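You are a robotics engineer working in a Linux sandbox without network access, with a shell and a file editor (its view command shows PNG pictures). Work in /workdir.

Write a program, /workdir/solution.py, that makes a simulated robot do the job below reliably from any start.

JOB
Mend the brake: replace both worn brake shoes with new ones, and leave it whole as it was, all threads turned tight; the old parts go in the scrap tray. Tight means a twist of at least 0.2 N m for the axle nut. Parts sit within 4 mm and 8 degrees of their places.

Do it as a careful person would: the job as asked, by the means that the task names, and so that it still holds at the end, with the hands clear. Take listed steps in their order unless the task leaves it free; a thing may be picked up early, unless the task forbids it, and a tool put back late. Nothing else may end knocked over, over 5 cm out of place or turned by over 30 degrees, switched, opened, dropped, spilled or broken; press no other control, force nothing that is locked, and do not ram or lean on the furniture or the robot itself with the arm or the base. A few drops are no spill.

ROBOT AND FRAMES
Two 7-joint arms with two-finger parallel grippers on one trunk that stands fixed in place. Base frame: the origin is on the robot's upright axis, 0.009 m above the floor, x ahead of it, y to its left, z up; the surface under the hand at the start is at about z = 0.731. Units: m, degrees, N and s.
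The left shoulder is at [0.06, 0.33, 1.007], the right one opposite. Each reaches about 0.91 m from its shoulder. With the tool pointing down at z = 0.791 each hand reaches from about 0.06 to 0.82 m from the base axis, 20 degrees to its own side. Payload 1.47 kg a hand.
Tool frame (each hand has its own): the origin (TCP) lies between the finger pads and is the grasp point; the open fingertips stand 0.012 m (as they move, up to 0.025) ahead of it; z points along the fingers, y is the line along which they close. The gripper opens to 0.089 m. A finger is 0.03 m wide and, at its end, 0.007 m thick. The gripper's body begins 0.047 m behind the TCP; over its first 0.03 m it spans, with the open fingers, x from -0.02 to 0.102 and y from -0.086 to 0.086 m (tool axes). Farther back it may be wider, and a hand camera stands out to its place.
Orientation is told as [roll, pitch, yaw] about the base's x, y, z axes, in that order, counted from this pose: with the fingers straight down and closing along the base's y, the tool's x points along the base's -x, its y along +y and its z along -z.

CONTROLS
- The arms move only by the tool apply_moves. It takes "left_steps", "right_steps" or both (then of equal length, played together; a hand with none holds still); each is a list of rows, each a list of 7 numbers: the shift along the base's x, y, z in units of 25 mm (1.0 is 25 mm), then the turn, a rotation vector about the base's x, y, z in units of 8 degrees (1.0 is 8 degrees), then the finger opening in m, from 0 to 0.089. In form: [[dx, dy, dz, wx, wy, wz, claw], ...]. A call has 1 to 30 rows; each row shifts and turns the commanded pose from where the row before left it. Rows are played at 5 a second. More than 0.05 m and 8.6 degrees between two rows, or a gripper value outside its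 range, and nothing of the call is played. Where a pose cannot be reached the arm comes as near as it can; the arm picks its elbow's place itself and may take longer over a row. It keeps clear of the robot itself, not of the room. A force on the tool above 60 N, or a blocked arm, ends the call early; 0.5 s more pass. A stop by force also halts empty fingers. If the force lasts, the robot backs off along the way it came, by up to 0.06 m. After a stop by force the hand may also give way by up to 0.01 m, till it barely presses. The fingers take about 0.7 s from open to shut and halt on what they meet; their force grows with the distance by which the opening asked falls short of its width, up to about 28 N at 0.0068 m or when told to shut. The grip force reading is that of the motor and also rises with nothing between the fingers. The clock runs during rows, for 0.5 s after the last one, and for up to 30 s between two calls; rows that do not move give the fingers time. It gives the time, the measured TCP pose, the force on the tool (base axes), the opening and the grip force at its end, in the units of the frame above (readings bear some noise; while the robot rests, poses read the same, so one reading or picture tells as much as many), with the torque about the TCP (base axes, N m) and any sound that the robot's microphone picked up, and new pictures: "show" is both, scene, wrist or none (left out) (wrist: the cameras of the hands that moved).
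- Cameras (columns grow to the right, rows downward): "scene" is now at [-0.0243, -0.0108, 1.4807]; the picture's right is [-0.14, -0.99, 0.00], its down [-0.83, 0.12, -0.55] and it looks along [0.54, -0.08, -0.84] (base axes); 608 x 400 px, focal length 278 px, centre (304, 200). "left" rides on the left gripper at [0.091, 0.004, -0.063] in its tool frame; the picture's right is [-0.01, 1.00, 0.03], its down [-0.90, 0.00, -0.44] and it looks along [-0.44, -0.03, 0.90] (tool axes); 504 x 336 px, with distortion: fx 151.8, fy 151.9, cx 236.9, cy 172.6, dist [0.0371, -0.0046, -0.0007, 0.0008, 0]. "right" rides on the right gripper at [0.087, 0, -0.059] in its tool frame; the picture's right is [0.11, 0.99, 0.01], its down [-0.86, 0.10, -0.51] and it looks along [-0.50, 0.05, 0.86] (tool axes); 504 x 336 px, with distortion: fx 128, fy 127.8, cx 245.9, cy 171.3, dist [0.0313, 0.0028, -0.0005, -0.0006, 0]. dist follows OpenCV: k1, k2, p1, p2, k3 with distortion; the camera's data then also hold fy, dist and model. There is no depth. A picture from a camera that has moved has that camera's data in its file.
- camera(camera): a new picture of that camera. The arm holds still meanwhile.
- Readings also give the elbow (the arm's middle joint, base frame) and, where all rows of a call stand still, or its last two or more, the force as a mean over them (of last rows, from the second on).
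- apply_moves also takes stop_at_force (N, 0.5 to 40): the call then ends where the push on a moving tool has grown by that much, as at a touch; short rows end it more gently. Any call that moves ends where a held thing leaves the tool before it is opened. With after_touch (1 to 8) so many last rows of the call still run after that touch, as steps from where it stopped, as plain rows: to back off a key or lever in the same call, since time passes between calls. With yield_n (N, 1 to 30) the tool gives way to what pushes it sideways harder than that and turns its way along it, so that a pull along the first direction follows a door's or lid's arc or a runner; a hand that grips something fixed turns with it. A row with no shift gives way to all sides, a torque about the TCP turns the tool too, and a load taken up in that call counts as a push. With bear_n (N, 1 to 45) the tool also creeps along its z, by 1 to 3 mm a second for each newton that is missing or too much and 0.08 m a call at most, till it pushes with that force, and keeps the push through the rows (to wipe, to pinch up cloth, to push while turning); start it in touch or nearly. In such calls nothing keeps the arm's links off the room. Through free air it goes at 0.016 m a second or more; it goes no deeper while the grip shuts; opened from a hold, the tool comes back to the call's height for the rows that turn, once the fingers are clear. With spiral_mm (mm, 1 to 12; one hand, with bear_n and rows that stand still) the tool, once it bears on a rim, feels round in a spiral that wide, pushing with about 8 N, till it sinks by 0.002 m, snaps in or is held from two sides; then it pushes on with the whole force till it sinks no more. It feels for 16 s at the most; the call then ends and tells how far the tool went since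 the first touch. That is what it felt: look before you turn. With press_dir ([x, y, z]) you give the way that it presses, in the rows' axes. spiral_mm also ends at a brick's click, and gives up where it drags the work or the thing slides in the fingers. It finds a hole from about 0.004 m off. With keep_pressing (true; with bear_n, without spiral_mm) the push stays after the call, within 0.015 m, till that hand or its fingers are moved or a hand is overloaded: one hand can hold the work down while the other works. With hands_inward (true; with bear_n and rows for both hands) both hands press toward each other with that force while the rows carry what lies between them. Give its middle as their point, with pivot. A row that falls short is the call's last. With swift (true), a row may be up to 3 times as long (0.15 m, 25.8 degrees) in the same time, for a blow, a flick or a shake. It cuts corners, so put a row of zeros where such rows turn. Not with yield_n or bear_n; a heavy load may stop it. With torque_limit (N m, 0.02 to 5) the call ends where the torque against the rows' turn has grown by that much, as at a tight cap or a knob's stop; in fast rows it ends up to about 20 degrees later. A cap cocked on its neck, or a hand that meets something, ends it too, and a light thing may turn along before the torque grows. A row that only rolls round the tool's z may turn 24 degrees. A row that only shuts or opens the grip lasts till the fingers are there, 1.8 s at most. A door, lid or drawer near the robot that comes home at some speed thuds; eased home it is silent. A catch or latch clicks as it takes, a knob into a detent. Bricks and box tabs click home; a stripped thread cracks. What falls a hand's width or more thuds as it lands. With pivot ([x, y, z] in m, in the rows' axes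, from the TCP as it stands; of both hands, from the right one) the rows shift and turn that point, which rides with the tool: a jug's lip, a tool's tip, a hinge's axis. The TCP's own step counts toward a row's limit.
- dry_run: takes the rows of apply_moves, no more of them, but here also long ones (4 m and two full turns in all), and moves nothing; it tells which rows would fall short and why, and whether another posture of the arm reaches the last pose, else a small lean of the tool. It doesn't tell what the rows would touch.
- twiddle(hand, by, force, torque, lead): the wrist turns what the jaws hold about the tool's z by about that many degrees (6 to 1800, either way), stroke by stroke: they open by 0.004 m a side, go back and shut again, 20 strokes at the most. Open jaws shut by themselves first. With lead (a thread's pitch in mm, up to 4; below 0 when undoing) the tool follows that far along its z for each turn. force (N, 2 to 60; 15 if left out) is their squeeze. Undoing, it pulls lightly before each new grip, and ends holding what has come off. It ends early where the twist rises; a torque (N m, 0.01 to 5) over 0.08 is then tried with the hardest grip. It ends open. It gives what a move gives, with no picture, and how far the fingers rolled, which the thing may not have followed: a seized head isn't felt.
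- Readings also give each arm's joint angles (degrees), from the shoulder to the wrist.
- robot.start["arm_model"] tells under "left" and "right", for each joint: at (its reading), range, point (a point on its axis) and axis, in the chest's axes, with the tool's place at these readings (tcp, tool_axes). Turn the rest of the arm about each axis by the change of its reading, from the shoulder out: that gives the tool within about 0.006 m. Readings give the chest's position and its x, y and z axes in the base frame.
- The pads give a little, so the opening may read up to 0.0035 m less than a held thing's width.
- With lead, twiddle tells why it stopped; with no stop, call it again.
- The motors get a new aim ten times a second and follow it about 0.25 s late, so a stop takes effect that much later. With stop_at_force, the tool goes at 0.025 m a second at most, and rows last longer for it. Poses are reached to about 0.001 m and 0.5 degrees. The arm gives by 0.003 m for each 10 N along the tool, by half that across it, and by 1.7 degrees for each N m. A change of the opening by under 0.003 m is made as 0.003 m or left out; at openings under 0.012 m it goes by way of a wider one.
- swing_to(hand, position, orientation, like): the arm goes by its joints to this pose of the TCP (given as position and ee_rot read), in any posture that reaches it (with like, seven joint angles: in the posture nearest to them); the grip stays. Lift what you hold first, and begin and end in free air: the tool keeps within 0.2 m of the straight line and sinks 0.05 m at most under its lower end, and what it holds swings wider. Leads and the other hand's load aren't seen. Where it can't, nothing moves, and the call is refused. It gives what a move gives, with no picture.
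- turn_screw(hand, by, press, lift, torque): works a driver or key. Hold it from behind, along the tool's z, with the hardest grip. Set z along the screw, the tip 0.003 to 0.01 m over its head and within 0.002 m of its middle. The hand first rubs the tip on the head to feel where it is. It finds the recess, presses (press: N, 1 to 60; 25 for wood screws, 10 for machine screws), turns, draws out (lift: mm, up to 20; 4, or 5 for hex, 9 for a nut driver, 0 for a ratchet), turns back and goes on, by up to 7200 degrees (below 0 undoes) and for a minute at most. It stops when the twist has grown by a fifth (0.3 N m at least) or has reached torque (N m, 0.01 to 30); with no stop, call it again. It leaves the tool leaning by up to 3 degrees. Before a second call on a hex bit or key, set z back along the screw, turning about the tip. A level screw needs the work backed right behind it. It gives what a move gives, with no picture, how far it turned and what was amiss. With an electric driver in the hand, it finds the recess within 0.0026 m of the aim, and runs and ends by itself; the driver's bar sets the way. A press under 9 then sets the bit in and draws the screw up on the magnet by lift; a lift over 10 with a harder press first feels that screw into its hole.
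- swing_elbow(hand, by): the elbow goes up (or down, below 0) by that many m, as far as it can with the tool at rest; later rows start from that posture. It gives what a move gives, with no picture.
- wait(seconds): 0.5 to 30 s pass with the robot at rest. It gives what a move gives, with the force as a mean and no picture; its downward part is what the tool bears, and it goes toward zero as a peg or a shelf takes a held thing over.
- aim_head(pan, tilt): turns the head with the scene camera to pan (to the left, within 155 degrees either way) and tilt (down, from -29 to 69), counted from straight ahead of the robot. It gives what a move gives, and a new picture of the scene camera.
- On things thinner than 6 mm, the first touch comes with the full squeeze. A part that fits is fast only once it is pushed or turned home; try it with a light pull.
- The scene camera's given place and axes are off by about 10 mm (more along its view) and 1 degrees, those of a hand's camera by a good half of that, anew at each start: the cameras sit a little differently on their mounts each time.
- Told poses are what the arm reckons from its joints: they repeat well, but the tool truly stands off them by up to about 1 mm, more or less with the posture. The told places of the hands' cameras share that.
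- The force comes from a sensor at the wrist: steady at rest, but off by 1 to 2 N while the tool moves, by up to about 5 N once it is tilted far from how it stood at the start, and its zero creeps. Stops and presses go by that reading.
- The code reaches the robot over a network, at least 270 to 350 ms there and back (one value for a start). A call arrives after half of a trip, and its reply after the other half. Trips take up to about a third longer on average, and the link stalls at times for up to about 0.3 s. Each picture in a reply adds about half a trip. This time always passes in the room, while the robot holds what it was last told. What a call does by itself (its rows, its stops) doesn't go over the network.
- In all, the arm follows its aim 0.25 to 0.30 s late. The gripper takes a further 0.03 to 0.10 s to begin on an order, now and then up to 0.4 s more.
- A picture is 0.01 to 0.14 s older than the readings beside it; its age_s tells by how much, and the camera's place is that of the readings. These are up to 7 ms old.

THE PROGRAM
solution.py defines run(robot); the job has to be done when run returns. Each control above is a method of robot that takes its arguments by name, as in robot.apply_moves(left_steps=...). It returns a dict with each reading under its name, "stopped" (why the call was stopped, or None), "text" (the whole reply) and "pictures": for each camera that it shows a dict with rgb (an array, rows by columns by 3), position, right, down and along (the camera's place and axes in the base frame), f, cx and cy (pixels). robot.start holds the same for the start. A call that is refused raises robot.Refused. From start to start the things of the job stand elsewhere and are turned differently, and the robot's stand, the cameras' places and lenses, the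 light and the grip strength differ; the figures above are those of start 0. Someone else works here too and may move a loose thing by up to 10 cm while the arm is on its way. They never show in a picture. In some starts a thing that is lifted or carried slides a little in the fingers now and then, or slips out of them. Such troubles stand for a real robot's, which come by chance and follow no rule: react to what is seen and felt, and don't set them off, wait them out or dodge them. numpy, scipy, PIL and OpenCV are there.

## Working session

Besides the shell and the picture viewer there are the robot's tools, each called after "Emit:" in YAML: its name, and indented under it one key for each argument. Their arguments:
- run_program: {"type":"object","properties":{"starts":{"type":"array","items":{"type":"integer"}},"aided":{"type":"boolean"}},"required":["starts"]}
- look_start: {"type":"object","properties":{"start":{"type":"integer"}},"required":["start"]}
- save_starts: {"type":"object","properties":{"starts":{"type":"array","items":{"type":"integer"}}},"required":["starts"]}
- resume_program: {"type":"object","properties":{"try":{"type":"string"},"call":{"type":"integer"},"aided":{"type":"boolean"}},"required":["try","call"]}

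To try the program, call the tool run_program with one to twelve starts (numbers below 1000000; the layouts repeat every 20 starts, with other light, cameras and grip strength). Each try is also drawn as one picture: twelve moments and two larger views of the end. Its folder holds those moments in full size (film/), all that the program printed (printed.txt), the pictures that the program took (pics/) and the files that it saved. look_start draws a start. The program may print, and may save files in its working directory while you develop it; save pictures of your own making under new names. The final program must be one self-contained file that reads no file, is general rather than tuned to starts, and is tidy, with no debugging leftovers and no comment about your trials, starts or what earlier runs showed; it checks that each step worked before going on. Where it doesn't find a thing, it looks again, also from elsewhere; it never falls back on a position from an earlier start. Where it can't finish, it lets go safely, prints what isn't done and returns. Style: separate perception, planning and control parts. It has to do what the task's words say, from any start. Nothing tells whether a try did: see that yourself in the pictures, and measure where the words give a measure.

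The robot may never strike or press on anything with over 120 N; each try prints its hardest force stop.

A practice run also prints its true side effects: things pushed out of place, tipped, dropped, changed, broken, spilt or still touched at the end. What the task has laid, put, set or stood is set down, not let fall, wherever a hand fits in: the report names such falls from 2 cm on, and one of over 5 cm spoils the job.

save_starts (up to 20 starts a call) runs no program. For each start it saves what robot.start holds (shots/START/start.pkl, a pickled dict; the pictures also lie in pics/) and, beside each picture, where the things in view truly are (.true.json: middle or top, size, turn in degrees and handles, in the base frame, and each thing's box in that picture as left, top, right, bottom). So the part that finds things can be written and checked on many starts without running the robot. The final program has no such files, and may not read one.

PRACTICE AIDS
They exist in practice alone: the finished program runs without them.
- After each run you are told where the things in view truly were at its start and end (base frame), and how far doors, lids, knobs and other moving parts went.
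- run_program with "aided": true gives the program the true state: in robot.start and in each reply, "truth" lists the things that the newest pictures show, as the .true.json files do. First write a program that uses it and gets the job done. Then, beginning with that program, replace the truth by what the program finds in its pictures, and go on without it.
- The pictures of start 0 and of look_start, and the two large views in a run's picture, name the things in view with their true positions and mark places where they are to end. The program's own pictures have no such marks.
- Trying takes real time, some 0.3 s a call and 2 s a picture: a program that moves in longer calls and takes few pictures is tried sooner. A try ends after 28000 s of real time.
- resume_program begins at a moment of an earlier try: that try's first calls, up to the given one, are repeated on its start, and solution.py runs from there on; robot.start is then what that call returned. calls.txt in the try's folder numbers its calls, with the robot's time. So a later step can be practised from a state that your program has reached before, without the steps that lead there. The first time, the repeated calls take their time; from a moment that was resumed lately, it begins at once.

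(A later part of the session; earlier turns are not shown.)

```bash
                for heading, opening in zip(headings, openings)]

    def measure_brake(self, pan):
        """Find the brake and correct the hands' cameras by it. Returns it with the far and the near views."""
        for arm in self.arms:
            arm.retire(self.cruise)
        brake = spot_brake(View(self.robot.aim_head(pan=pan, tilt=54)["pictures"]["scene"], Camera("scene")))
        overviews, close_views = [], []
        for arm in sorted(self.arms, key=lambda arm: arm.kinematics.radius(brake.pose)):
            far = [self.look_down(arm, brake.pose @ shift(*place)) for place in VIEWPOINTS[arm.side]]
            near = self.look_round(arm, brake.pose[:3, 3], (0.07, 0.05, 0.035, 0.018))
            calibrate(arm.camera, far + near, brake, first=not overviews)
            overviews, close_views = overviews + far, close_views + near
        self.scene = Scene(brake)
        self.scene.find_nut(close_views)
        return brake, overviews, close_views

    def survey(self):
        brake, overviews, close_views = first_success(self.measure_brake, (0, 25, -25))
        scene = self.scene
        self.planner, self.cruise = Planner(scene, self.arms), scene.cruise

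        def find_things(viewpoints):
            for place in (scene.frame @ shift(*viewpoint) for viewpoint in viewpoints):
                overviews.append(self.look_down(self.planner.nearest_arm(place), place))
            scene.find_tray(overviews)
            scene.find_new_shoes(overviews)
            scene.bench.survey(overviews + close_views, [brake], scene.bodies)

        first_success(find_things, ((), *FURTHER_VIEWPOINTS))
        for arm in sorted(self.arms, key=lambda arm: arm.resting):
            self.touch_bench(arm)

    def touch_bench(self, arm):
        pose, opening = self.planner.sounding(arm)
        self.send(arm, pose)
        arm.grip(opening)
        arm.feel(shift(z=0.007) @ pose, 6)
        arm.feel(shift(z=-0.007) @ pose, 3.5, 0.0015)
        if distance(arm.pose, pose) < 0.005:
            arm.trim = shift(z=arm.pose[2, 3] - pose[2, 3])

    def find(self, part):
        """Look for a part that has fallen or has been moved."""
        def seen_near(centre):
            views = self.look_round(self.planner.nearest_arm(shift(*centre)), centre, [WIDE] * 5)
            return self.scene.locate(part, views, centre)

        for centre in self.planner.lookouts(part):
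            if seen_near(centre) and (norm((part.middle - centre)[:2]) < 0.05 or seen_near(self.planner.lookouts(part)[0])):
                return
        raise Trouble(f"the {part.name} is nowhere to be seen")

    def find_tray(self):
        def look(offset):
            place = shift(*self.scene.tray.pose[:3, 3]) @ shift(*offset)
            self.scene.find_tray([self.look_down(self.planner.nearest_arm(place), place)])

        first_success(look, [(0, 0), (-0.08, 0), (0, 0.08), (0, -0.08)])

    def look_after(self, bodies):
        for body in bodies:
            if body is self.scene.tray:
                self.find_tray()
            else:
                self.find(body)

    # ---- Taking a part

    def approach(self, part, plan):
        """Plan a move and bring its hand over the part. Whatever is no longer in its place is looked for first."""
        sought = []
        while True:
            move = plan(part)
            view = self.look_from(move.arm, part.pose @ move.grip.tool @ HOVER, move.grip.opening)
            gone = self.scene.missing(view, part) + ([] if self.scene.confirm(part, view) else [part])
            gone = [body for body in gone if body not in sought]
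            if not gone:
                return move
            self.look_after(gone)
            sought += gone

    def pick_up(self, part, move):
        arm, grip, scene = move.arm, move.grip, self.scene
        arm.hold = grip
        arm.feel(part.pose @ grip.tool @ HOVER, 8)
        if not scene.confirm(part, arm.look()):
            raise Setback(f"the {part.name} is not where it was")
        target = arm.trim @ part.pose @ grip.tool
        arm.move(target @ HOVER)
        if arm.feel(target, 4, 0.003) > 0.003:
            raise Setback(f"the fingers met something beside the {part.name}")
        if abs(arm.pose[2, 3] - target[2, 3]) > 0.0004 and not arm.stop:
            arm.move(shift(z=target[2, 3] - arm.pose[2, 3]) @ arm.aim)
        if part is scene.nut and scene.on_axle(part):
            self.unscrew(arm)
        arm.take(part, grip)

    def centre_on_axle(self, arm):
        upright = turn(z=bearing(arm.pose[:3, 0])) @ DOWN
        arm.move(shift(*self.scene.stand.pose[:2, 3], arm.pose[2, 3]) @ upright)

    def unscrew(self, arm):
        for _ in range(6):
            if "come off" in arm.twiddle(by=-720, force=30, lead=-PITCH * self.scene.scale):
                return
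            self.centre_on_axle(arm)
        raise Setback("the axle nut does not come off")

    # ---- Putting a part down

    def bring(self, arm, goal):
        """Lift the load clear and carry it to over a pose."""
        way = self.planner.way(arm, goal @ arm.hold.tool)
        if way[0, 2, 3] > arm.aim[2, 3] and arm.feel(way[0], 25) > 0.005:
            name, arm.load = arm.load.name, None
            raise Setback(f"the {name} does not come free")
        arm.move(*way[1:], step=0.015)
        if not arm.arrived:
            arm.travel(way[-1], self.cruise + 0.03)

    def follow(self, arm, view):
        self.scene.follow(arm.load, view)
        arm.hold = replace(arm.hold, tool=inv(arm.load.pose) @ arm.pose)

    def set_down(self, part, move):
        arm = move.arm
        self.bring(arm, move.goal)
        self.follow(arm, arm.look())
        target = arm.trim @ move.goal @ arm.hold.tool
        arm.move(at_height(target, arm.aim[2, 3]))
        arm.feel(shift(z=0.008) @ target, 8)
        if arm.feel(shift(z=-0.006) @ target, 4, 0.0015) > 0.02:
            self.scene.blocked.append(replace(part, pose=move.goal))
            raise Setback(f"something is in the way of the {part.name}")
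        arm.release()
        part.pose = move.goal
        if not (part.flat and self.scene.confirm(part, arm.look())):
            self.find(part)

    def aim_at_seat(self, arm, on_stand):
        """Where the load has to go, by a look at both it and the brake."""
        view = arm.look()
        self.follow(arm, view)
        self.scene.sight_stand(view)
        return self.scene.stand.pose @ on_stand

    def insert(self, part, move):
        arm, scene = move.arm, self.scene
        over = shift(z=(part.entry - part.level) * MM * scene.scale + 0.006) @ arm.trim
        on_stand = inv(scene.stand.pose) @ move.goal
        self.bring(arm, move.goal)
        arm.feel(shift(z=0.003) @ over @ move.goal @ arm.hold.tool, 8)
        for count, offset in enumerate([(0, 0), (0, 0), *arc(0.0012)[::15], *arc(0.0022, 30, 390)[::10]]):
            if count < 2:
                goal = self.aim_at_seat(arm, on_stand)
            target = shift(*offset) @ goal @ arm.hold.tool
            arm.move(over @ target)
            short = arm.feel(shift(z=-0.004) @ arm.trim @ target, 10 if part is scene.drum else 4, 0.0015) - 0.004
            if part is scene.nut or short < 0.003:
                break
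            arm.move(over @ target, step=0.005)
        else:
            raise Setback(f"the {part.name} does not go into its place")
        if part is scene.nut:
            arm.load = None
            self.screw_on(arm)
            goal = goal @ turn(z=bearing((inv(goal) @ arm.pose @ inv(arm.hold.tool))[:3, 0]))
        arm.release()
        part.pose = goal
        if not scene.confirm(part, arm.look()):
            raise Setback(f"the {part.name} does not sit in its place")

    def screw_on(self, arm):
        start = arm.pose
        for _ in range(9):
            stop = arm.twiddle(by=540, force=30, lead=PITCH * self.scene.scale, torque=TIGHT)
            if "torque" in stop or "twist" in stop:
                break
            self.centre_on_axle(arm)
        if "torque asked" not in stop or distance(start, arm.pose) < 0.005:
            raise Setback("the axle nut does not run down its thread till it is tight")

    def shut(self, shoe):
        """Push a shoe on its pin against the cam. Tells whether it lies there."""
        arm, start, end = self.planner.shutting(shoe)
        self.send(arm, start)
        arm.grip(0)
        arm.feel(arm.trim @ start, 8)
        arm.feel(arm.trim @ end, 6, 0.0015)
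        back = shift(*0.3 * (start - end)[:3, 3]) @ arm.aim
        arm.move(back, shift(z=0.04) @ back, step=0.01)
        shoe.pose = self.scene.seat(shoe)
        return self.scene.confirm(shoe, arm.look()) and distance(shoe.pose, self.scene.seat(shoe)) < 0.003

    # ---- Whole steps

    def carry(self, part, plan):
        """Move a part as planned, and deal with whatever goes wrong on the way."""
        for _ in range(self.ATTEMPTS):
            move = None
            try:
                if any(arm.load for arm in self.arms):
                    self.put_aside(part)
                move = self.approach(part, plan)
                self.pick_up(part, move)
                (self.insert if self.scene.on_brake(move.goal) else self.set_down)(part, move)
                if not move.stopover:
                    return
            except Setback as setback:
                print(f"Trying again: {setback}.")
                if move:
                    move.grip.cost += 0.3
                if not any(arm.load for arm in self.arms):
                    self.open_hands()
                    self.find(part)
        raise Trouble(f"the {part.name} could not be moved")

    def open_hands(self):
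        for arm in self.arms:
            if arm.hold and not arm.resting:
                arm.release()

    def put_aside(self, part):
        self.set_down(part, self.planner.parking(part))
        if part is self.scene.spring:
            for shoe in self.scene.new_shoes:
                if self.scene.on_brake(shoe.pose):
                    self.shut(shoe)

    def park(self, part):
        self.carry(part, self.planner.parking)

    def scrap(self, shoe):
        self.carry(shoe, self.planner.scrapping)

    def fit(self, part):
        self.carry(part, self.planner.fitting)

    def fit_shoe(self, shoe):
        for _ in range(3):
            self.fit(shoe)
            if self.shut(shoe) or self.shut(shoe):
                return
            self.find(shoe)
        raise Trouble(f"the {shoe.name} does not shut")

    def check_tray(self):
        scene = self.scene
        for _ in range(3):
            place = scene.tray.pose
            self.look_after(scene.missing(self.look_down(self.planner.nearest_arm(place), place)))
            strays = [shoe for shoe in scene.worn_shoes if not scene.in_tray(shoe)]
            if not strays:
                return
            self.scrap(strays[0])
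        raise Trouble("a worn shoe does not stay in the tray")

    def withdraw(self):
        """Set down whatever is still held, and take both hands clear."""
        for arm in self.arms:
            with suppress(Trouble, Setback, self.robot.Refused):
                if arm.load:
                    self.set_down(arm.load, self.planner.parking(arm.load))
            with suppress(Setback, self.robot.Refused):
                if arm.load:
                    arm.feel(at_height(arm.aim, self.scene.frame[2, 3]), 4, 0.002)
                    arm.release()
                arm.retire(self.cruise)


def first_success(action, variants):
    """Try an action with one variant after the other, till it has no setback."""
    for variant in variants:
        try:
            return action(variant)
        except Setback as setback:
            reason = str(setback)
    raise Trouble(reason)


def run(robot):
    job = Job(robot)
    steps = job.steps()
    try:
        while steps:
            steps[0][1]()
            steps.pop(0)
        print("The brake has its new shoes and is closed tight; the worn shoes lie in the scrap tray.")
    except (Trouble, Setback, robot.Refused) as trouble:
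        print(f"Stopped: {trouble}. Not done: {'; '.join(name for name, _ in steps)}.")
    job.withdraw()
''')
sub('60_job.py',"TIGHT = 0.4   # the twist for the nut (N m)\n","TIGHT = 0.4   # the twist for the nut (N m)\nHOVER = shift(z=-0.028)  # from a grip back to where the hand takes its last look\n")
sub('00_head.py',"import itertools\n","import itertools\nfrom contextlib import suppress\n")
sub('30_scene.py',
'raise Trouble("the bench top','raise Setback("the bench top',
'raise Trouble(f"the {camera.name} hand','raise Setback(f"the {camera.name} hand',
'roughly, or None."""','roughly."""',
"    return brake if score > 0.8 * SEEN else None\n","    if score < 0.8 * SEEN:\n        raise Setback(\"the brake is not to be seen\")\n    return brake\n",
"(0.2, 0.2, 2, 0.1, 0.1, 8))\n        return score > SEEN\n",'''(0.2, 0.2, 2, 0.1, 0.1, 8))
        if score < STILL_THERE:
            raise Setback("the axle nut is not to be seen")

    def find_tray(self, views):
        tray = next(filter(None, map(self.bench.find_tray, views)), None)
        if not tray:
            raise Setback("the scrap tray is not to be seen")
        pose, scale = tray.pose, tray.scale

        def arrange(numbers):
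            tray.pose, tray.scale = pose @ nudge([*numbers[:2], 0, 0, 0, numbers[2]]), scale + numbers[3:]

        adjust(lambda: [Outline(view, tray, self.others(self.tray)) for view in views], arrange, (3, 3, 1, 0.03, 0.03, 0.03))
        self.tray = tray
''',
'''        _, self.new_shoes = max(pairs, key=lambda pair: pair[0], default=(0, []))
        return bool(self.new_shoes)
''','''        if not pairs:
            raise Setback("the new shoes are not to be seen")
        _, self.new_shoes = max(pairs, key=lambda pair: pair[0])
''',
'''        shoes = self.shoes(NEW_SHOES, "new")
''','''        shoes, self.new_shoes = self.shoes(NEW_SHOES, "new"), []
''',
"        self.new_shoes = []\n\n","        self.new_shoes = []\n        self.blocked = []  # places where something unseen kept a part from being set down\n\n",
"[*self.others(moving), *reserved]","[*self.others(moving), *reserved]",
'''    def in_tray(self''','''    def on_axle(self, part):
        return norm((part.middle - self.frame[:3, 3])[:2]) < 0.005

    def in_tray(self''',
'''    def missing(self, view):
        """The parts off the brake that a view should show and does not."""
        return [part for part in self.parts
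                if not self.on_brake(part.pose) and norm(part.middle[:2] - view.pose[:2, 3]) < 0.3
                and len(Outline(view, part, self.bodies).points) > len(part.shape.rims) / 4
                and best_fit(part, [part.pose], [view], self.bodies, LEVEL_SPREAD)[0] < STILL_THERE]
''','''    def missing(self, view, but=None):
        """The loose things beside the brake that a view should show and does not."""
        return [body for body in (self.tray, *self.parts)
                if body is not but and not self.on_brake(body.pose) and norm(body.middle[:2] - view.pose[:2, 3]) < 0.3
                and len(Outline(view, body, self.bodies).points) > len(body.shape.rims) / 4
                and best_fit(body, [body.pose], [view], self.bodies, LEVEL_SPREAD)[0] < 0.8 * STILL_THERE]
''',
'''        part.pose = other_pose if other_score > 1.25 * score else pose
        return max(score, other_score) > STILL_THERE
''','''        if max(score, other_score) > STILL_THERE:
            part.pose = other_pose if other_score > 1.25 * score else pose
''')
sub('40_planning.py','''        for shoe in self.scene.new_shoes:
            if shoe is not part and not self.scene.on_brake(shoe.pose):
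                costs += squeeze(norm(middles - shoe.middle, axis=1) - part.radius, 0.04, 0.1)
''','''        for body in (*self.scene.new_shoes, *self.scene.blocked):
            if body is not part and not self.scene.on_brake(body.pose):
                costs += squeeze(norm(middles - body.middle, axis=1) - part.radius, 0.04, 0.1)
''')
sub('/workdir/dev/v7.py',"S.tray=S.bench.find_tray(vs[1]);","S.find_tray(vs[1:3]);","gap(a.pose","distance(a.pose","for p in S.worn_shoes:","for p in S.worn_shoes[::-1]:","    try:\n","    try:\n        [P.sounding(a) for a in P.arms]\n",
"    print(s,'nut'","    0 and print(s,'nut'","print('   ',*out","print(s,*out","'*'*m.stopover)","'*'*m.stopover+'/'*int(m.grip.tool[2,2]>-0.9))")
EOF
bash par.sh v7.py
```

```text
0 axle n:r0.2 washer:l0.2 drum:r0.5 return:r2.5 worn l:r1.4/ worn r:l1.3/ new ri:r3.7* new ri:r0.2 shut:l new le:l0.2 shut:l no hand has the reach and the room to move the return spring 7.2s
2 axle n:l0.2 washer:l0.2 drum:l0.4 return:r2.4 worn l:r1.4/ worn r:l1.3/ new ri:r1.5* new ri:r0.2 shut:l new le:l0.4 shut:l no hand has the reach and the room to move the return spring 7.8s
4 axle n:r0.2 washer:l0.2 drum:l0.8 return:l2.3 worn l:l1.3/ worn r:l1.2/ new ri:l0.2 shut:l new le:r1.1* new le:l0.2 shut:l no hand has the reach and the room to move the return spring 6.2s
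6 axle n:l0.2 washer:r0.3 drum:r1.8 return:l1.1 worn l:l1.4/ worn r:l1.1 new ri:r0.1 shut:l new le:l0.1 shut:l return:l0.7 drum:r0.0 washer:r0.1 axle n:l0.1 7.0s
8 axle n:l0.2 washer:l0.2 drum:l1.4 return:l2.5 worn l:l1.4/ worn r:l1.5/ new ri:r3.1* new ri:r1.4 shut:r new le:r1.3* new le:l0.3 shut:l no hand has the reach and the room to move the return spring 8.5s
10 axle n:l0.2 washer:r0.2 drum:l1.4 return:l2.1 worn l:l1.2/ worn r:l1.3/ new ri:r0.3 shut:r new le:r1.2* new le:l0.3 shut:l no hand has the reach and the room to move the return spring 7.3s
12 axle n:l0.2 washer:l0.2 drum:l0.2 return:r0.6 worn l:l1.5/ worn r:l1.4/ new ri:r0.3 shut:l new le:l0.2 shut:l return:r0.2 drum:l0.0 washer:l0.1 axle n:l0.1 6.3s
14 axle n:r0.2 washer:l0.2 drum:l1.3 return:r2.6 worn l:l1.3/ worn r:l1.4/ new ri:r0.4 shut:l new le:l0.2 shut:l no hand has the reach and the room to move the return spring 8.0s
16 axle n:l0.2 washer:l0.2 drum:l0.5 return:l0.8 worn l:l1.4/ worn r:l1.5/ new ri:r1.3 shut:l new le:r1.2* new le:r0.2 shut:l return:l0.2 drum:l0.0 washer:l0.1 axle n:l0.1 7.2s
18 axle n:l0.5 washer:l0.5 drum:l2.0 return:l2.7 worn l:l1.3/ worn r:l1.3/ new ri:r1.3 shut:r new le:r1.2* new le:l0.2 shut:l no hand has the reach and the room to move the return spring 7.1s
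1 axle n:l0.2 washer:r0.2 drum:l2.2 return:r2.4 worn l:l1.3/ worn r:r1.2/ new ri:r0.2 shut:l new le:l0.2 shut:l no hand has the reach and the room to move the return spring 6.5s
3 axle n:r0.2 washer:r0.2 drum:r1.2 return:l3.1 worn l:l1.4/ worn r:l1.1 new ri:r1.8* new ri:l0.1 shut:l new le:l0.1 shut:l no hand has the reach and the room to move the return spring 7.0s
5 axle n:l0.2 washer:r0.2 drum:l0.3 return:r1.1 worn l:l1.6/ worn r:r1.6/ new ri:r0.2 shut:l new le:l0.2 shut:l return:r0.3 drum:l0.0 washer:l0.1 axle n:l0.1 7.1s
7 axle n:l0.2 washer:r0.2 drum:l1.8 return:l2.9 worn l:l1.3/ worn r:l1.3/ new ri:r0.2 shut:l new le:l0.2 shut:l no hand has the reach and the room to move the return spring 6.2s
9 axle n:l0.2 washer:l0.2 drum:l0.5 return:l1.1 worn l:r1.1/ worn r:l1.0/ new ri:r0.3 shut:l new le:l0.2 shut:l return:l0.2 drum:l0.0 washer:l0.1 axle n:l0.1 7.0s
11 axle n:r0.2 washer:l0.2 drum:l1.5 return:l2.1 worn l:l1.1/ worn r:l1.1/ new ri:r0.6 shut:r new le:r0.8 shut:l no hand has the reach and the room to move the return spring 6.1s
13 axle n:l0.2 washer:r0.2 drum:r0.7 return:l0.5 worn l:l1.7/ worn r:l1.7/ new ri:r0.2 shut:l new le:r1.2* new le:l0.2 shut:l return:l0.3 drum:r0.0 washer:l0.0 axle n:l0.0 8.2s
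15 axle n:l0.2 washer:l0.2 drum:r1.0 return:r2.2 worn l:l1.4/ worn r:l1.3/ new ri:r0.4 shut:r new le:r1.2* new le:r0.3 shut:l no hand has the reach and the room to move the return spring 6.0s
17 axle n:l0.2 washer:l0.2 drum:l0.7 return:r0.6 worn l:l1.8/ worn r:l1.8/ new ri:l0.3 shut:l new le:r0.2 shut:l return:r0.2 drum:l0.0 washer:l0.1 axle n:l0.1 7.2s
19 axle n:l0.2 washer:l0.2 drum:r1.6 return:l0.8 worn l:l1.4/ worn r:l1.4/ new ri:r1.3* new ri:r0.3 shut:l new le:l0.3 shut:l return:l0.2 drum:r0.0 washer:l0.1 axle n:l0.1 7.3s
```

```bash
cd /workdir && ls dev dev/src && wc -l dev/src/*.py && cat dev/src/00_head.py dev/src/10_shapes.py
```

```text
dev:
base.py
build.sh
cache
data.py
dbg.py
dbg0.py
kin.py
lib.py
list.py
m.png
mont.py
par.sh
s9.py
scenes0.png
scenes12.png
scenes18.png
scenes6.png
src
src_v1
sub.py
t1.py
t2.py
t3.py
t4.py
u1.py
u2.py
u3.py
u4.py
u5.py
v1.py
v2.py
v3.py
v4.py
v5.py
v6.py
v7.py
vis0.py
w1.py
w2.py
w3.py
w4.py
w5.py
x1.py
x2.py
x3.py
x4.py
x5.py
x6.py
x7.py
x8.py

dev/src:
00_head.py
10_shapes.py
20_vision.py
30_scene.py
40_planning.py
50_control.py
60_job.py
   85 dev/src/00_head.py
  228 dev/src/10_shapes.py
  401 dev/src/20_vision.py
  371 dev/src/30_scene.py
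  335 dev/src/40_planning.py
  121 dev/src/50_control.py
  354 dev/src/60_job.py
 1895 total
"""Replace both shoes of a drum brake.

The brake is opened (nut, washer, drum, spring), the worn shoes are laid in the scrap tray, the new
ones are fitted, and the brake is closed again in the reverse order and its nut is turned tight.

Parts of this file: frames, shapes, perception, planning, control, and the job itself.
Lengths are in metres and angles in degrees; only the drawings of the shapes are in millimetres.
"""
import itertools
from contextlib import suppress
from dataclasses import dataclass, field, replace
from functools import cached_property

import cv2
import numpy as np
from numpy.linalg import inv, norm
from scipy.ndimage import maximum_filter
from scipy.spatial import cKDTree
from scipy.spatial.transform import Rotation

MM = 0.001
UP = np.array([0.0, 0.0, 1.0])


class Trouble(Exception):
    """A step of the job cannot be done."""


class Setback(Exception):
    """A part has slipped, was missed or is not where it was; the step can be tried again."""


# ======================================================================================
# Frames (4 x 4 matrices)
# ======================================================================================

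def shift(x=0.0, y=0.0, z=0.0):
    frame = np.eye(4)
    frame[:3, 3] = x, y, z
    return frame


def turn(x=0.0, y=0.0, z=0.0):
    frame = np.eye(4)
    frame[:3, :3] = cv2.Rodrigues(np.radians(np.array([x, y, z], float)))[0]
    return frame


def nudge(step):
    """A small motion: three shifts in millimetres and a rotation vector in degrees."""
    return shift(*np.asarray(step[:3]) * MM) @ turn(*step[3:6])


def transform(frame, points):
    if frame.ndim > 2:
        return points @ np.swapaxes(frame[:, :3, :3], 1, 2) + frame[:, None, :3, 3]
    return np.asarray(points) @ frame[:3, :3].T + frame[:3, 3]


def bearing(vector):
    return np.degrees(np.arctan2(vector[..., 1], vector[..., 0]))


def about(point, motion):
    return shift(*point) @ motion @ shift(*-np.asarray(point))


def at_height(pose, z):
    pose = pose.copy()
    pose[..., 2, 3] = z
    return pose


def rotation_between(start, end):
    """The rotation vector, in base axes, that takes one frame's axes to the other's."""
    return Rotation.from_matrix(end[:3, :3] @ start[:3, :3].T).as_rotvec(degrees=True)


def distance(one, other):
    return float(norm(one[:3, 3] - other[:3, 3]))


DOWN = turn(x=180)  # the tool pointing down, its camera on the +x side


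# ======================================================================================
# Shapes: every part is drawn as a set of upright prisms
# ======================================================================================

def arc(radius, start=0, end=360, centre=(0, 0)):
    angles = np.radians(np.linspace(start, end, int(abs(end - start) / 6) + 1))
    points = np.c_[np.cos(angles), np.sin(angles)] * radius + centre
    return points[:-1] if abs(end - start) == 360 else points


def disc(radius, x=0, y=0):
    return arc(radius, centre=(x, y))


def band(inner, outer, start, end):
    return np.r_[arc(outer, start, end), arc(inner, end, start)]


def box(x0, x1, y0, y1):
    return np.array([(x0, y0), (x1, y0), (x1, y1), (x0, y1)], float)


def bar(start, end, width):
    start, end = np.array(start, float), np.array(end, float)
    side = np.array([start[1] - end[1], end[0] - start[0]]) * width / 2 / norm(end - start)
    return np.array([start - side, end - side, end + side, start + side])


def thinned(points, spacing):
    return points[np.unique(np.rint(points / spacing), axis=0, return_index=True)[1]]


@dataclass
class Prism:
    outline: np.ndarray
    foot: float
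    top: float
    hole: np.ndarray = None
    marked: bool = False  # it shows by its colour even where it lies flush with its neighbours
    drawn: bool = True    # False: it only hides what is behind it

    @property
    def loops(self):
        return [self.outline] if self.hole is None else [self.outline, self.hole[::-1]]

    def raised(self, by):
        return replace(self, foot=self.foot + by, top=self.top + by)

    def mirrored(self):
        hole = None if self.hole is None else self.hole[::-1] * (-1, 1)
        return replace(self, outline=self.outline[::-1] * (-1, 1), hole=hole)


class Shape:
    """A solid that can tell which points it fills and which edges it shows to an eye."""

    CELL = 0.25
    SKIN = 0.45

    def __init__(self, prisms, spacing=1.5):
        self.prisms, self.spacing = prisms, spacing
        corners = np.vstack([p.outline for p in prisms])
        self.low = np.r_[corners.min(0), min(p.foot for p in prisms)] - 1
        self.high = np.r_[corners.max(0), max(p.top for p in prisms)] + 1
        self.cells = ((self.high - self.low) / self.CELL).astype(int) + 1
        self.cover = np.zeros(self.cells[:2], np.uint32)
        self.span = np.zeros(self.cells[2], np.uint32)
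        heights = self.low[2] + np.arange(self.cells[2]) * self.CELL
        for bit, prism in enumerate(prisms):
            mask = np.zeros(self.cells[:2], np.uint8)
            loops = [np.rint((loop - self.low[:2])[:, ::-1] / self.CELL).astype(np.int32) for loop in prism.loops]
            self.cover[cv2.fillPoly(mask, loops, 1) > 0] |= np.uint32(1 << bit)
            self.span[(heights >= prism.foot) & (heights <= prism.top)] |= np.uint32(1 << bit)
        self.walls = [(prism, loop) for prism in prisms if prism.drawn for loop in prism.loops]
        self.rims = np.concatenate([self._rim(prism, loop, up) for prism, loop in self.walls for up in (-1, 1)])
        self.middle = (self.low + self.high) / 2 * MM
        self.radius = float(norm(corners * MM - self.middle[:2], axis=1).max())

    def mirrored(self):
        return Shape([prism.mirrored() for prism in self.prisms], self.spacing)

    def fills(self, points):
        """Which of these points (mm) lie inside."""
        cell = np.clip(((points - self.low) / self.CELL + 0.5).astype(np.int32), 0, self.cells - 1)
        return (self.cover[cell[..., 0], cell[..., 1]] & self.span[cell[..., 2]]) > 0

    @cached_property
    def faces(self):
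        """Close-set points (mm) on the feet and the tops of its prisms."""
        return np.concatenate([
            np.insert(self.low[:2] + np.argwhere(self.cover[::6, ::6] >> bit & 1) * 6 * self.CELL, 2, z, 1)
            for bit, prism in enumerate(self.prisms) for z in (prism.foot, prism.top)])

    @cached_property
    def points(self):
        """A few points (mm) on its rims and its foot."""
        return np.r_[thinned(self.rims[:, 0], (8, 8, 4)), thinned(self.faces[self.faces[:, 2] == 0], 16)]

    def _rim(self, prism, loop, up):
        """Rows of (point, tangent, way out) along the upper or lower edge of a wall."""
        sides = np.roll(loop, -1, 0) - loop
        lengths = norm(sides, axis=1)
        starts = np.r_[0, np.cumsum(lengths)]
        count = max(8, round(starts[-1] / self.spacing))
        run = (np.arange(count) + 0.5) * starts[-1] / count
        side = np.searchsorted(starts, run) - 1
        along = np.c_[(sides / lengths[:, None])[side], np.zeros(count)]
        points = np.c_[loop[side], np.full(count, prism.top if up > 0 else prism.foot)]
        points += along * (run - starts[side])[:, None]
        out = np.cross(along, UP)
        beside, beyond, across = (self.fills(points + self.SKIN * (a * out + b * up * UP))
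                                  for a, b in ((1, -1), (-1, 1), (1, 1)))
        way_out = np.where(~across[:, None], out + up * UP, np.where(beside[:, None], -1, 1) * (out - up * UP))
        ridge = ~across & ((~beside & ~beyond) | prism.marked)
        crease = across & (beside != beyond)
        return np.stack([points, along, way_out], 1)[ridge | crease]

    def edges(self, eye):
        """All rims, with the upright corners and outlines that an eye at this place (mm) would see."""
        rows = [self.rims]
        for prism, loop in self.walls:
            along = np.roll(loop, -1, 0) - loop
            out = along[:, ::-1] * (1, -1) / norm(along, axis=1, keepdims=True)
            before = np.roll(out, 1, 0)
            facing = (out * (eye[:2] - loop)).sum(1) > 0
            heights = np.arange(prism.foot + 1, prism.top - 0.9, self.spacing)
            for i in np.flatnonzero((facing != np.roll(facing, 1)) | ((out * before).sum(1) < 0.8)):
                way_out = (*(out[i] + before[i]) / 2, 0)
                rows.append(np.reshape([((*loop[i], z), UP, way_out) for z in heights], (-1, 3, 3)))
        return np.concatenate(rows)


# The brake's frame: origin on the bench under the axle, y toward the pivot pins. Each loose part has
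# its origin on the axle too, at the level of its own foot.
PIN = (12.9, 45.6)
PEG = (27.8, -36.8)
SHOE_LEVEL, SPRING_LEVEL, DRUM_LEVEL, WASHER_LEVEL, NUT_LEVEL, AXLE_TOP = 34.0, 41.5, 34.9, 97.4, 102.4, 117.5

STAND = Shape([
    Prism(box(-61, 61, -61, 61), 0, 8),
    Prism(disc(30), 8, 28, drawn=False),
    Prism(disc(75.2), 30, SHOE_LEVEL),
    Prism(box(-6.4, 6.4, -103, -45), 22.5, 26),
    Prism(box(-4, 4, -55, -37), SHOE_LEVEL, 54),
    Prism(disc(4, *PIN), SHOE_LEVEL, 56),
    Prism(disc(4, *PIN), SHOE_LEVEL, 56).mirrored(),
    Prism(disc(4.7, 0, 28), SHOE_LEVEL, 48),
    Prism(disc(12), SHOE_LEVEL, 59),
    Prism(disc(8), 59, 96),
    Prism(disc(5.0), 96, AXLE_TOP)], spacing=2)

DRUM = Shape([
    Prism(disc(69.4), 0, 28.3),
    *(Prism(disc(72.3), z, z + 0.6) for z in (2, 11, 20)),
    Prism(disc(21.7), 28.3, 61, hole=disc(9)),
    Prism(disc(20.3), 61, 62.5, hole=disc(9)),
    *(Prism(disc(7.7, 35.2 * x, 35.2 * y), 27, 29, marked=True) for x in (-1, 1) for y in (-1, 1))], spacing=2.5)

WASHER = Shape([Prism(disc(15.4), 0, 5, hole=disc(6.7))], spacing=1)

NUT = Shape([Prism(arc(10.7, 30, 390)[::10], 0, 11, hole=disc(5.5))], spacing=1)

CLOSED_BRAKE = Shape([
    *STAND.prisms[:4], STAND.prisms[-1],
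    *(prism.raised(DRUM_LEVEL) for prism in DRUM.prisms),
    *(prism.raised(WASHER_LEVEL) for prism in WASHER.prisms),
    Prism(disc(10.5), NUT_LEVEL, AXLE_TOP - 1.5, drawn=False)], spacing=2.5)

SPRING_LEG = [Prism(bar((15.7, -22), PEG, 3), 7.5, 16), Prism(disc(1.8, *PEG), 0, 16)]
SPRING = Shape([Prism(band(26.3, 29.4, -55, 235), 7.5, 16), *SPRING_LEG, *(p.mirrored() for p in SPRING_LEG)])


def shoe_shape(lining):
    return Shape([
        Prism(band(54.6, 58.3, -73, 62), 0, 24),
        Prism(band(58.3, 58.3 + lining, -64, 54), 0, 24, marked=True),
        Prism(band(37, 55, -72, 66), 9.5, 15, hole=disc(2.7, *PEG)),
        Prism(disc(10.7, *PIN), 6, 18.3, hole=disc(4.6, *PIN)),
        Prism(box(4.7, 17.9, -55, -37), 6, 18.3)])


NEW_SHOES, WORN_SHOES = ((shape, shape.mirrored()) for shape in (shoe_shape(3.2), shoe_shape(0.6)))

TRAY_FLOOR = 4.0
TRAY = Shape([
    Prism(box(-110, 110, -91, 91), 0, 28, hole=box(-107, 107, -88, 88)),
    Prism(box(-109, 109, -90, 90), 0, TRAY_FLOOR, drawn=False)], spacing=4)

# A finger: origin in the middle of its tip's inner edge, y toward its back, z out of the tip.
FINGER = Shape([
    Prism(box(-15, 15, 0, 7.2), -39.3, -2.1),
    Prism(box(-15, 15, 7, 13), -30, -11, drawn=False),
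    Prism(box(-18, 18, 3, 30), -45, -30, drawn=False),
    Prism(box(-18, 18, 0, 50), -75, -45, drawn=False)], spacing=1)

PALM = Shape([Prism(box(-21, 21, -55, 55), -60, -47)])


def finger_reach(opening):
    """How far the fingertips stand ahead of the TCP."""
    return float(np.interp(opening, (0, 0.008, 0.018, 0.03, 0.04, 0.05, 0.07, 0.089),
                           (0.025, 0.0257, 0.0258, 0.0256, 0.0247, 0.0234, 0.0192, 0.0125)))


@dataclass(eq=False)
class Body:
    """A shape at a place."""
    shape: Shape
    pose: np.ndarray
    scale: float = 1.0  # one factor, or one for each axis

    @property
    def placing(self):
        """Takes the shape's drawing (mm) to the base frame."""
        return self.pose @ np.diag([*np.ones(3) * self.scale * MM, 1])

    @property
    def middle(self):
        return transform(self.pose, self.shape.middle * self.scale)

    @property
    def points(self):
        return transform(self.placing, self.shape.points)

    def fills(self, points):
        return self.shape.fills(transform(inv(self.placing), points))
```

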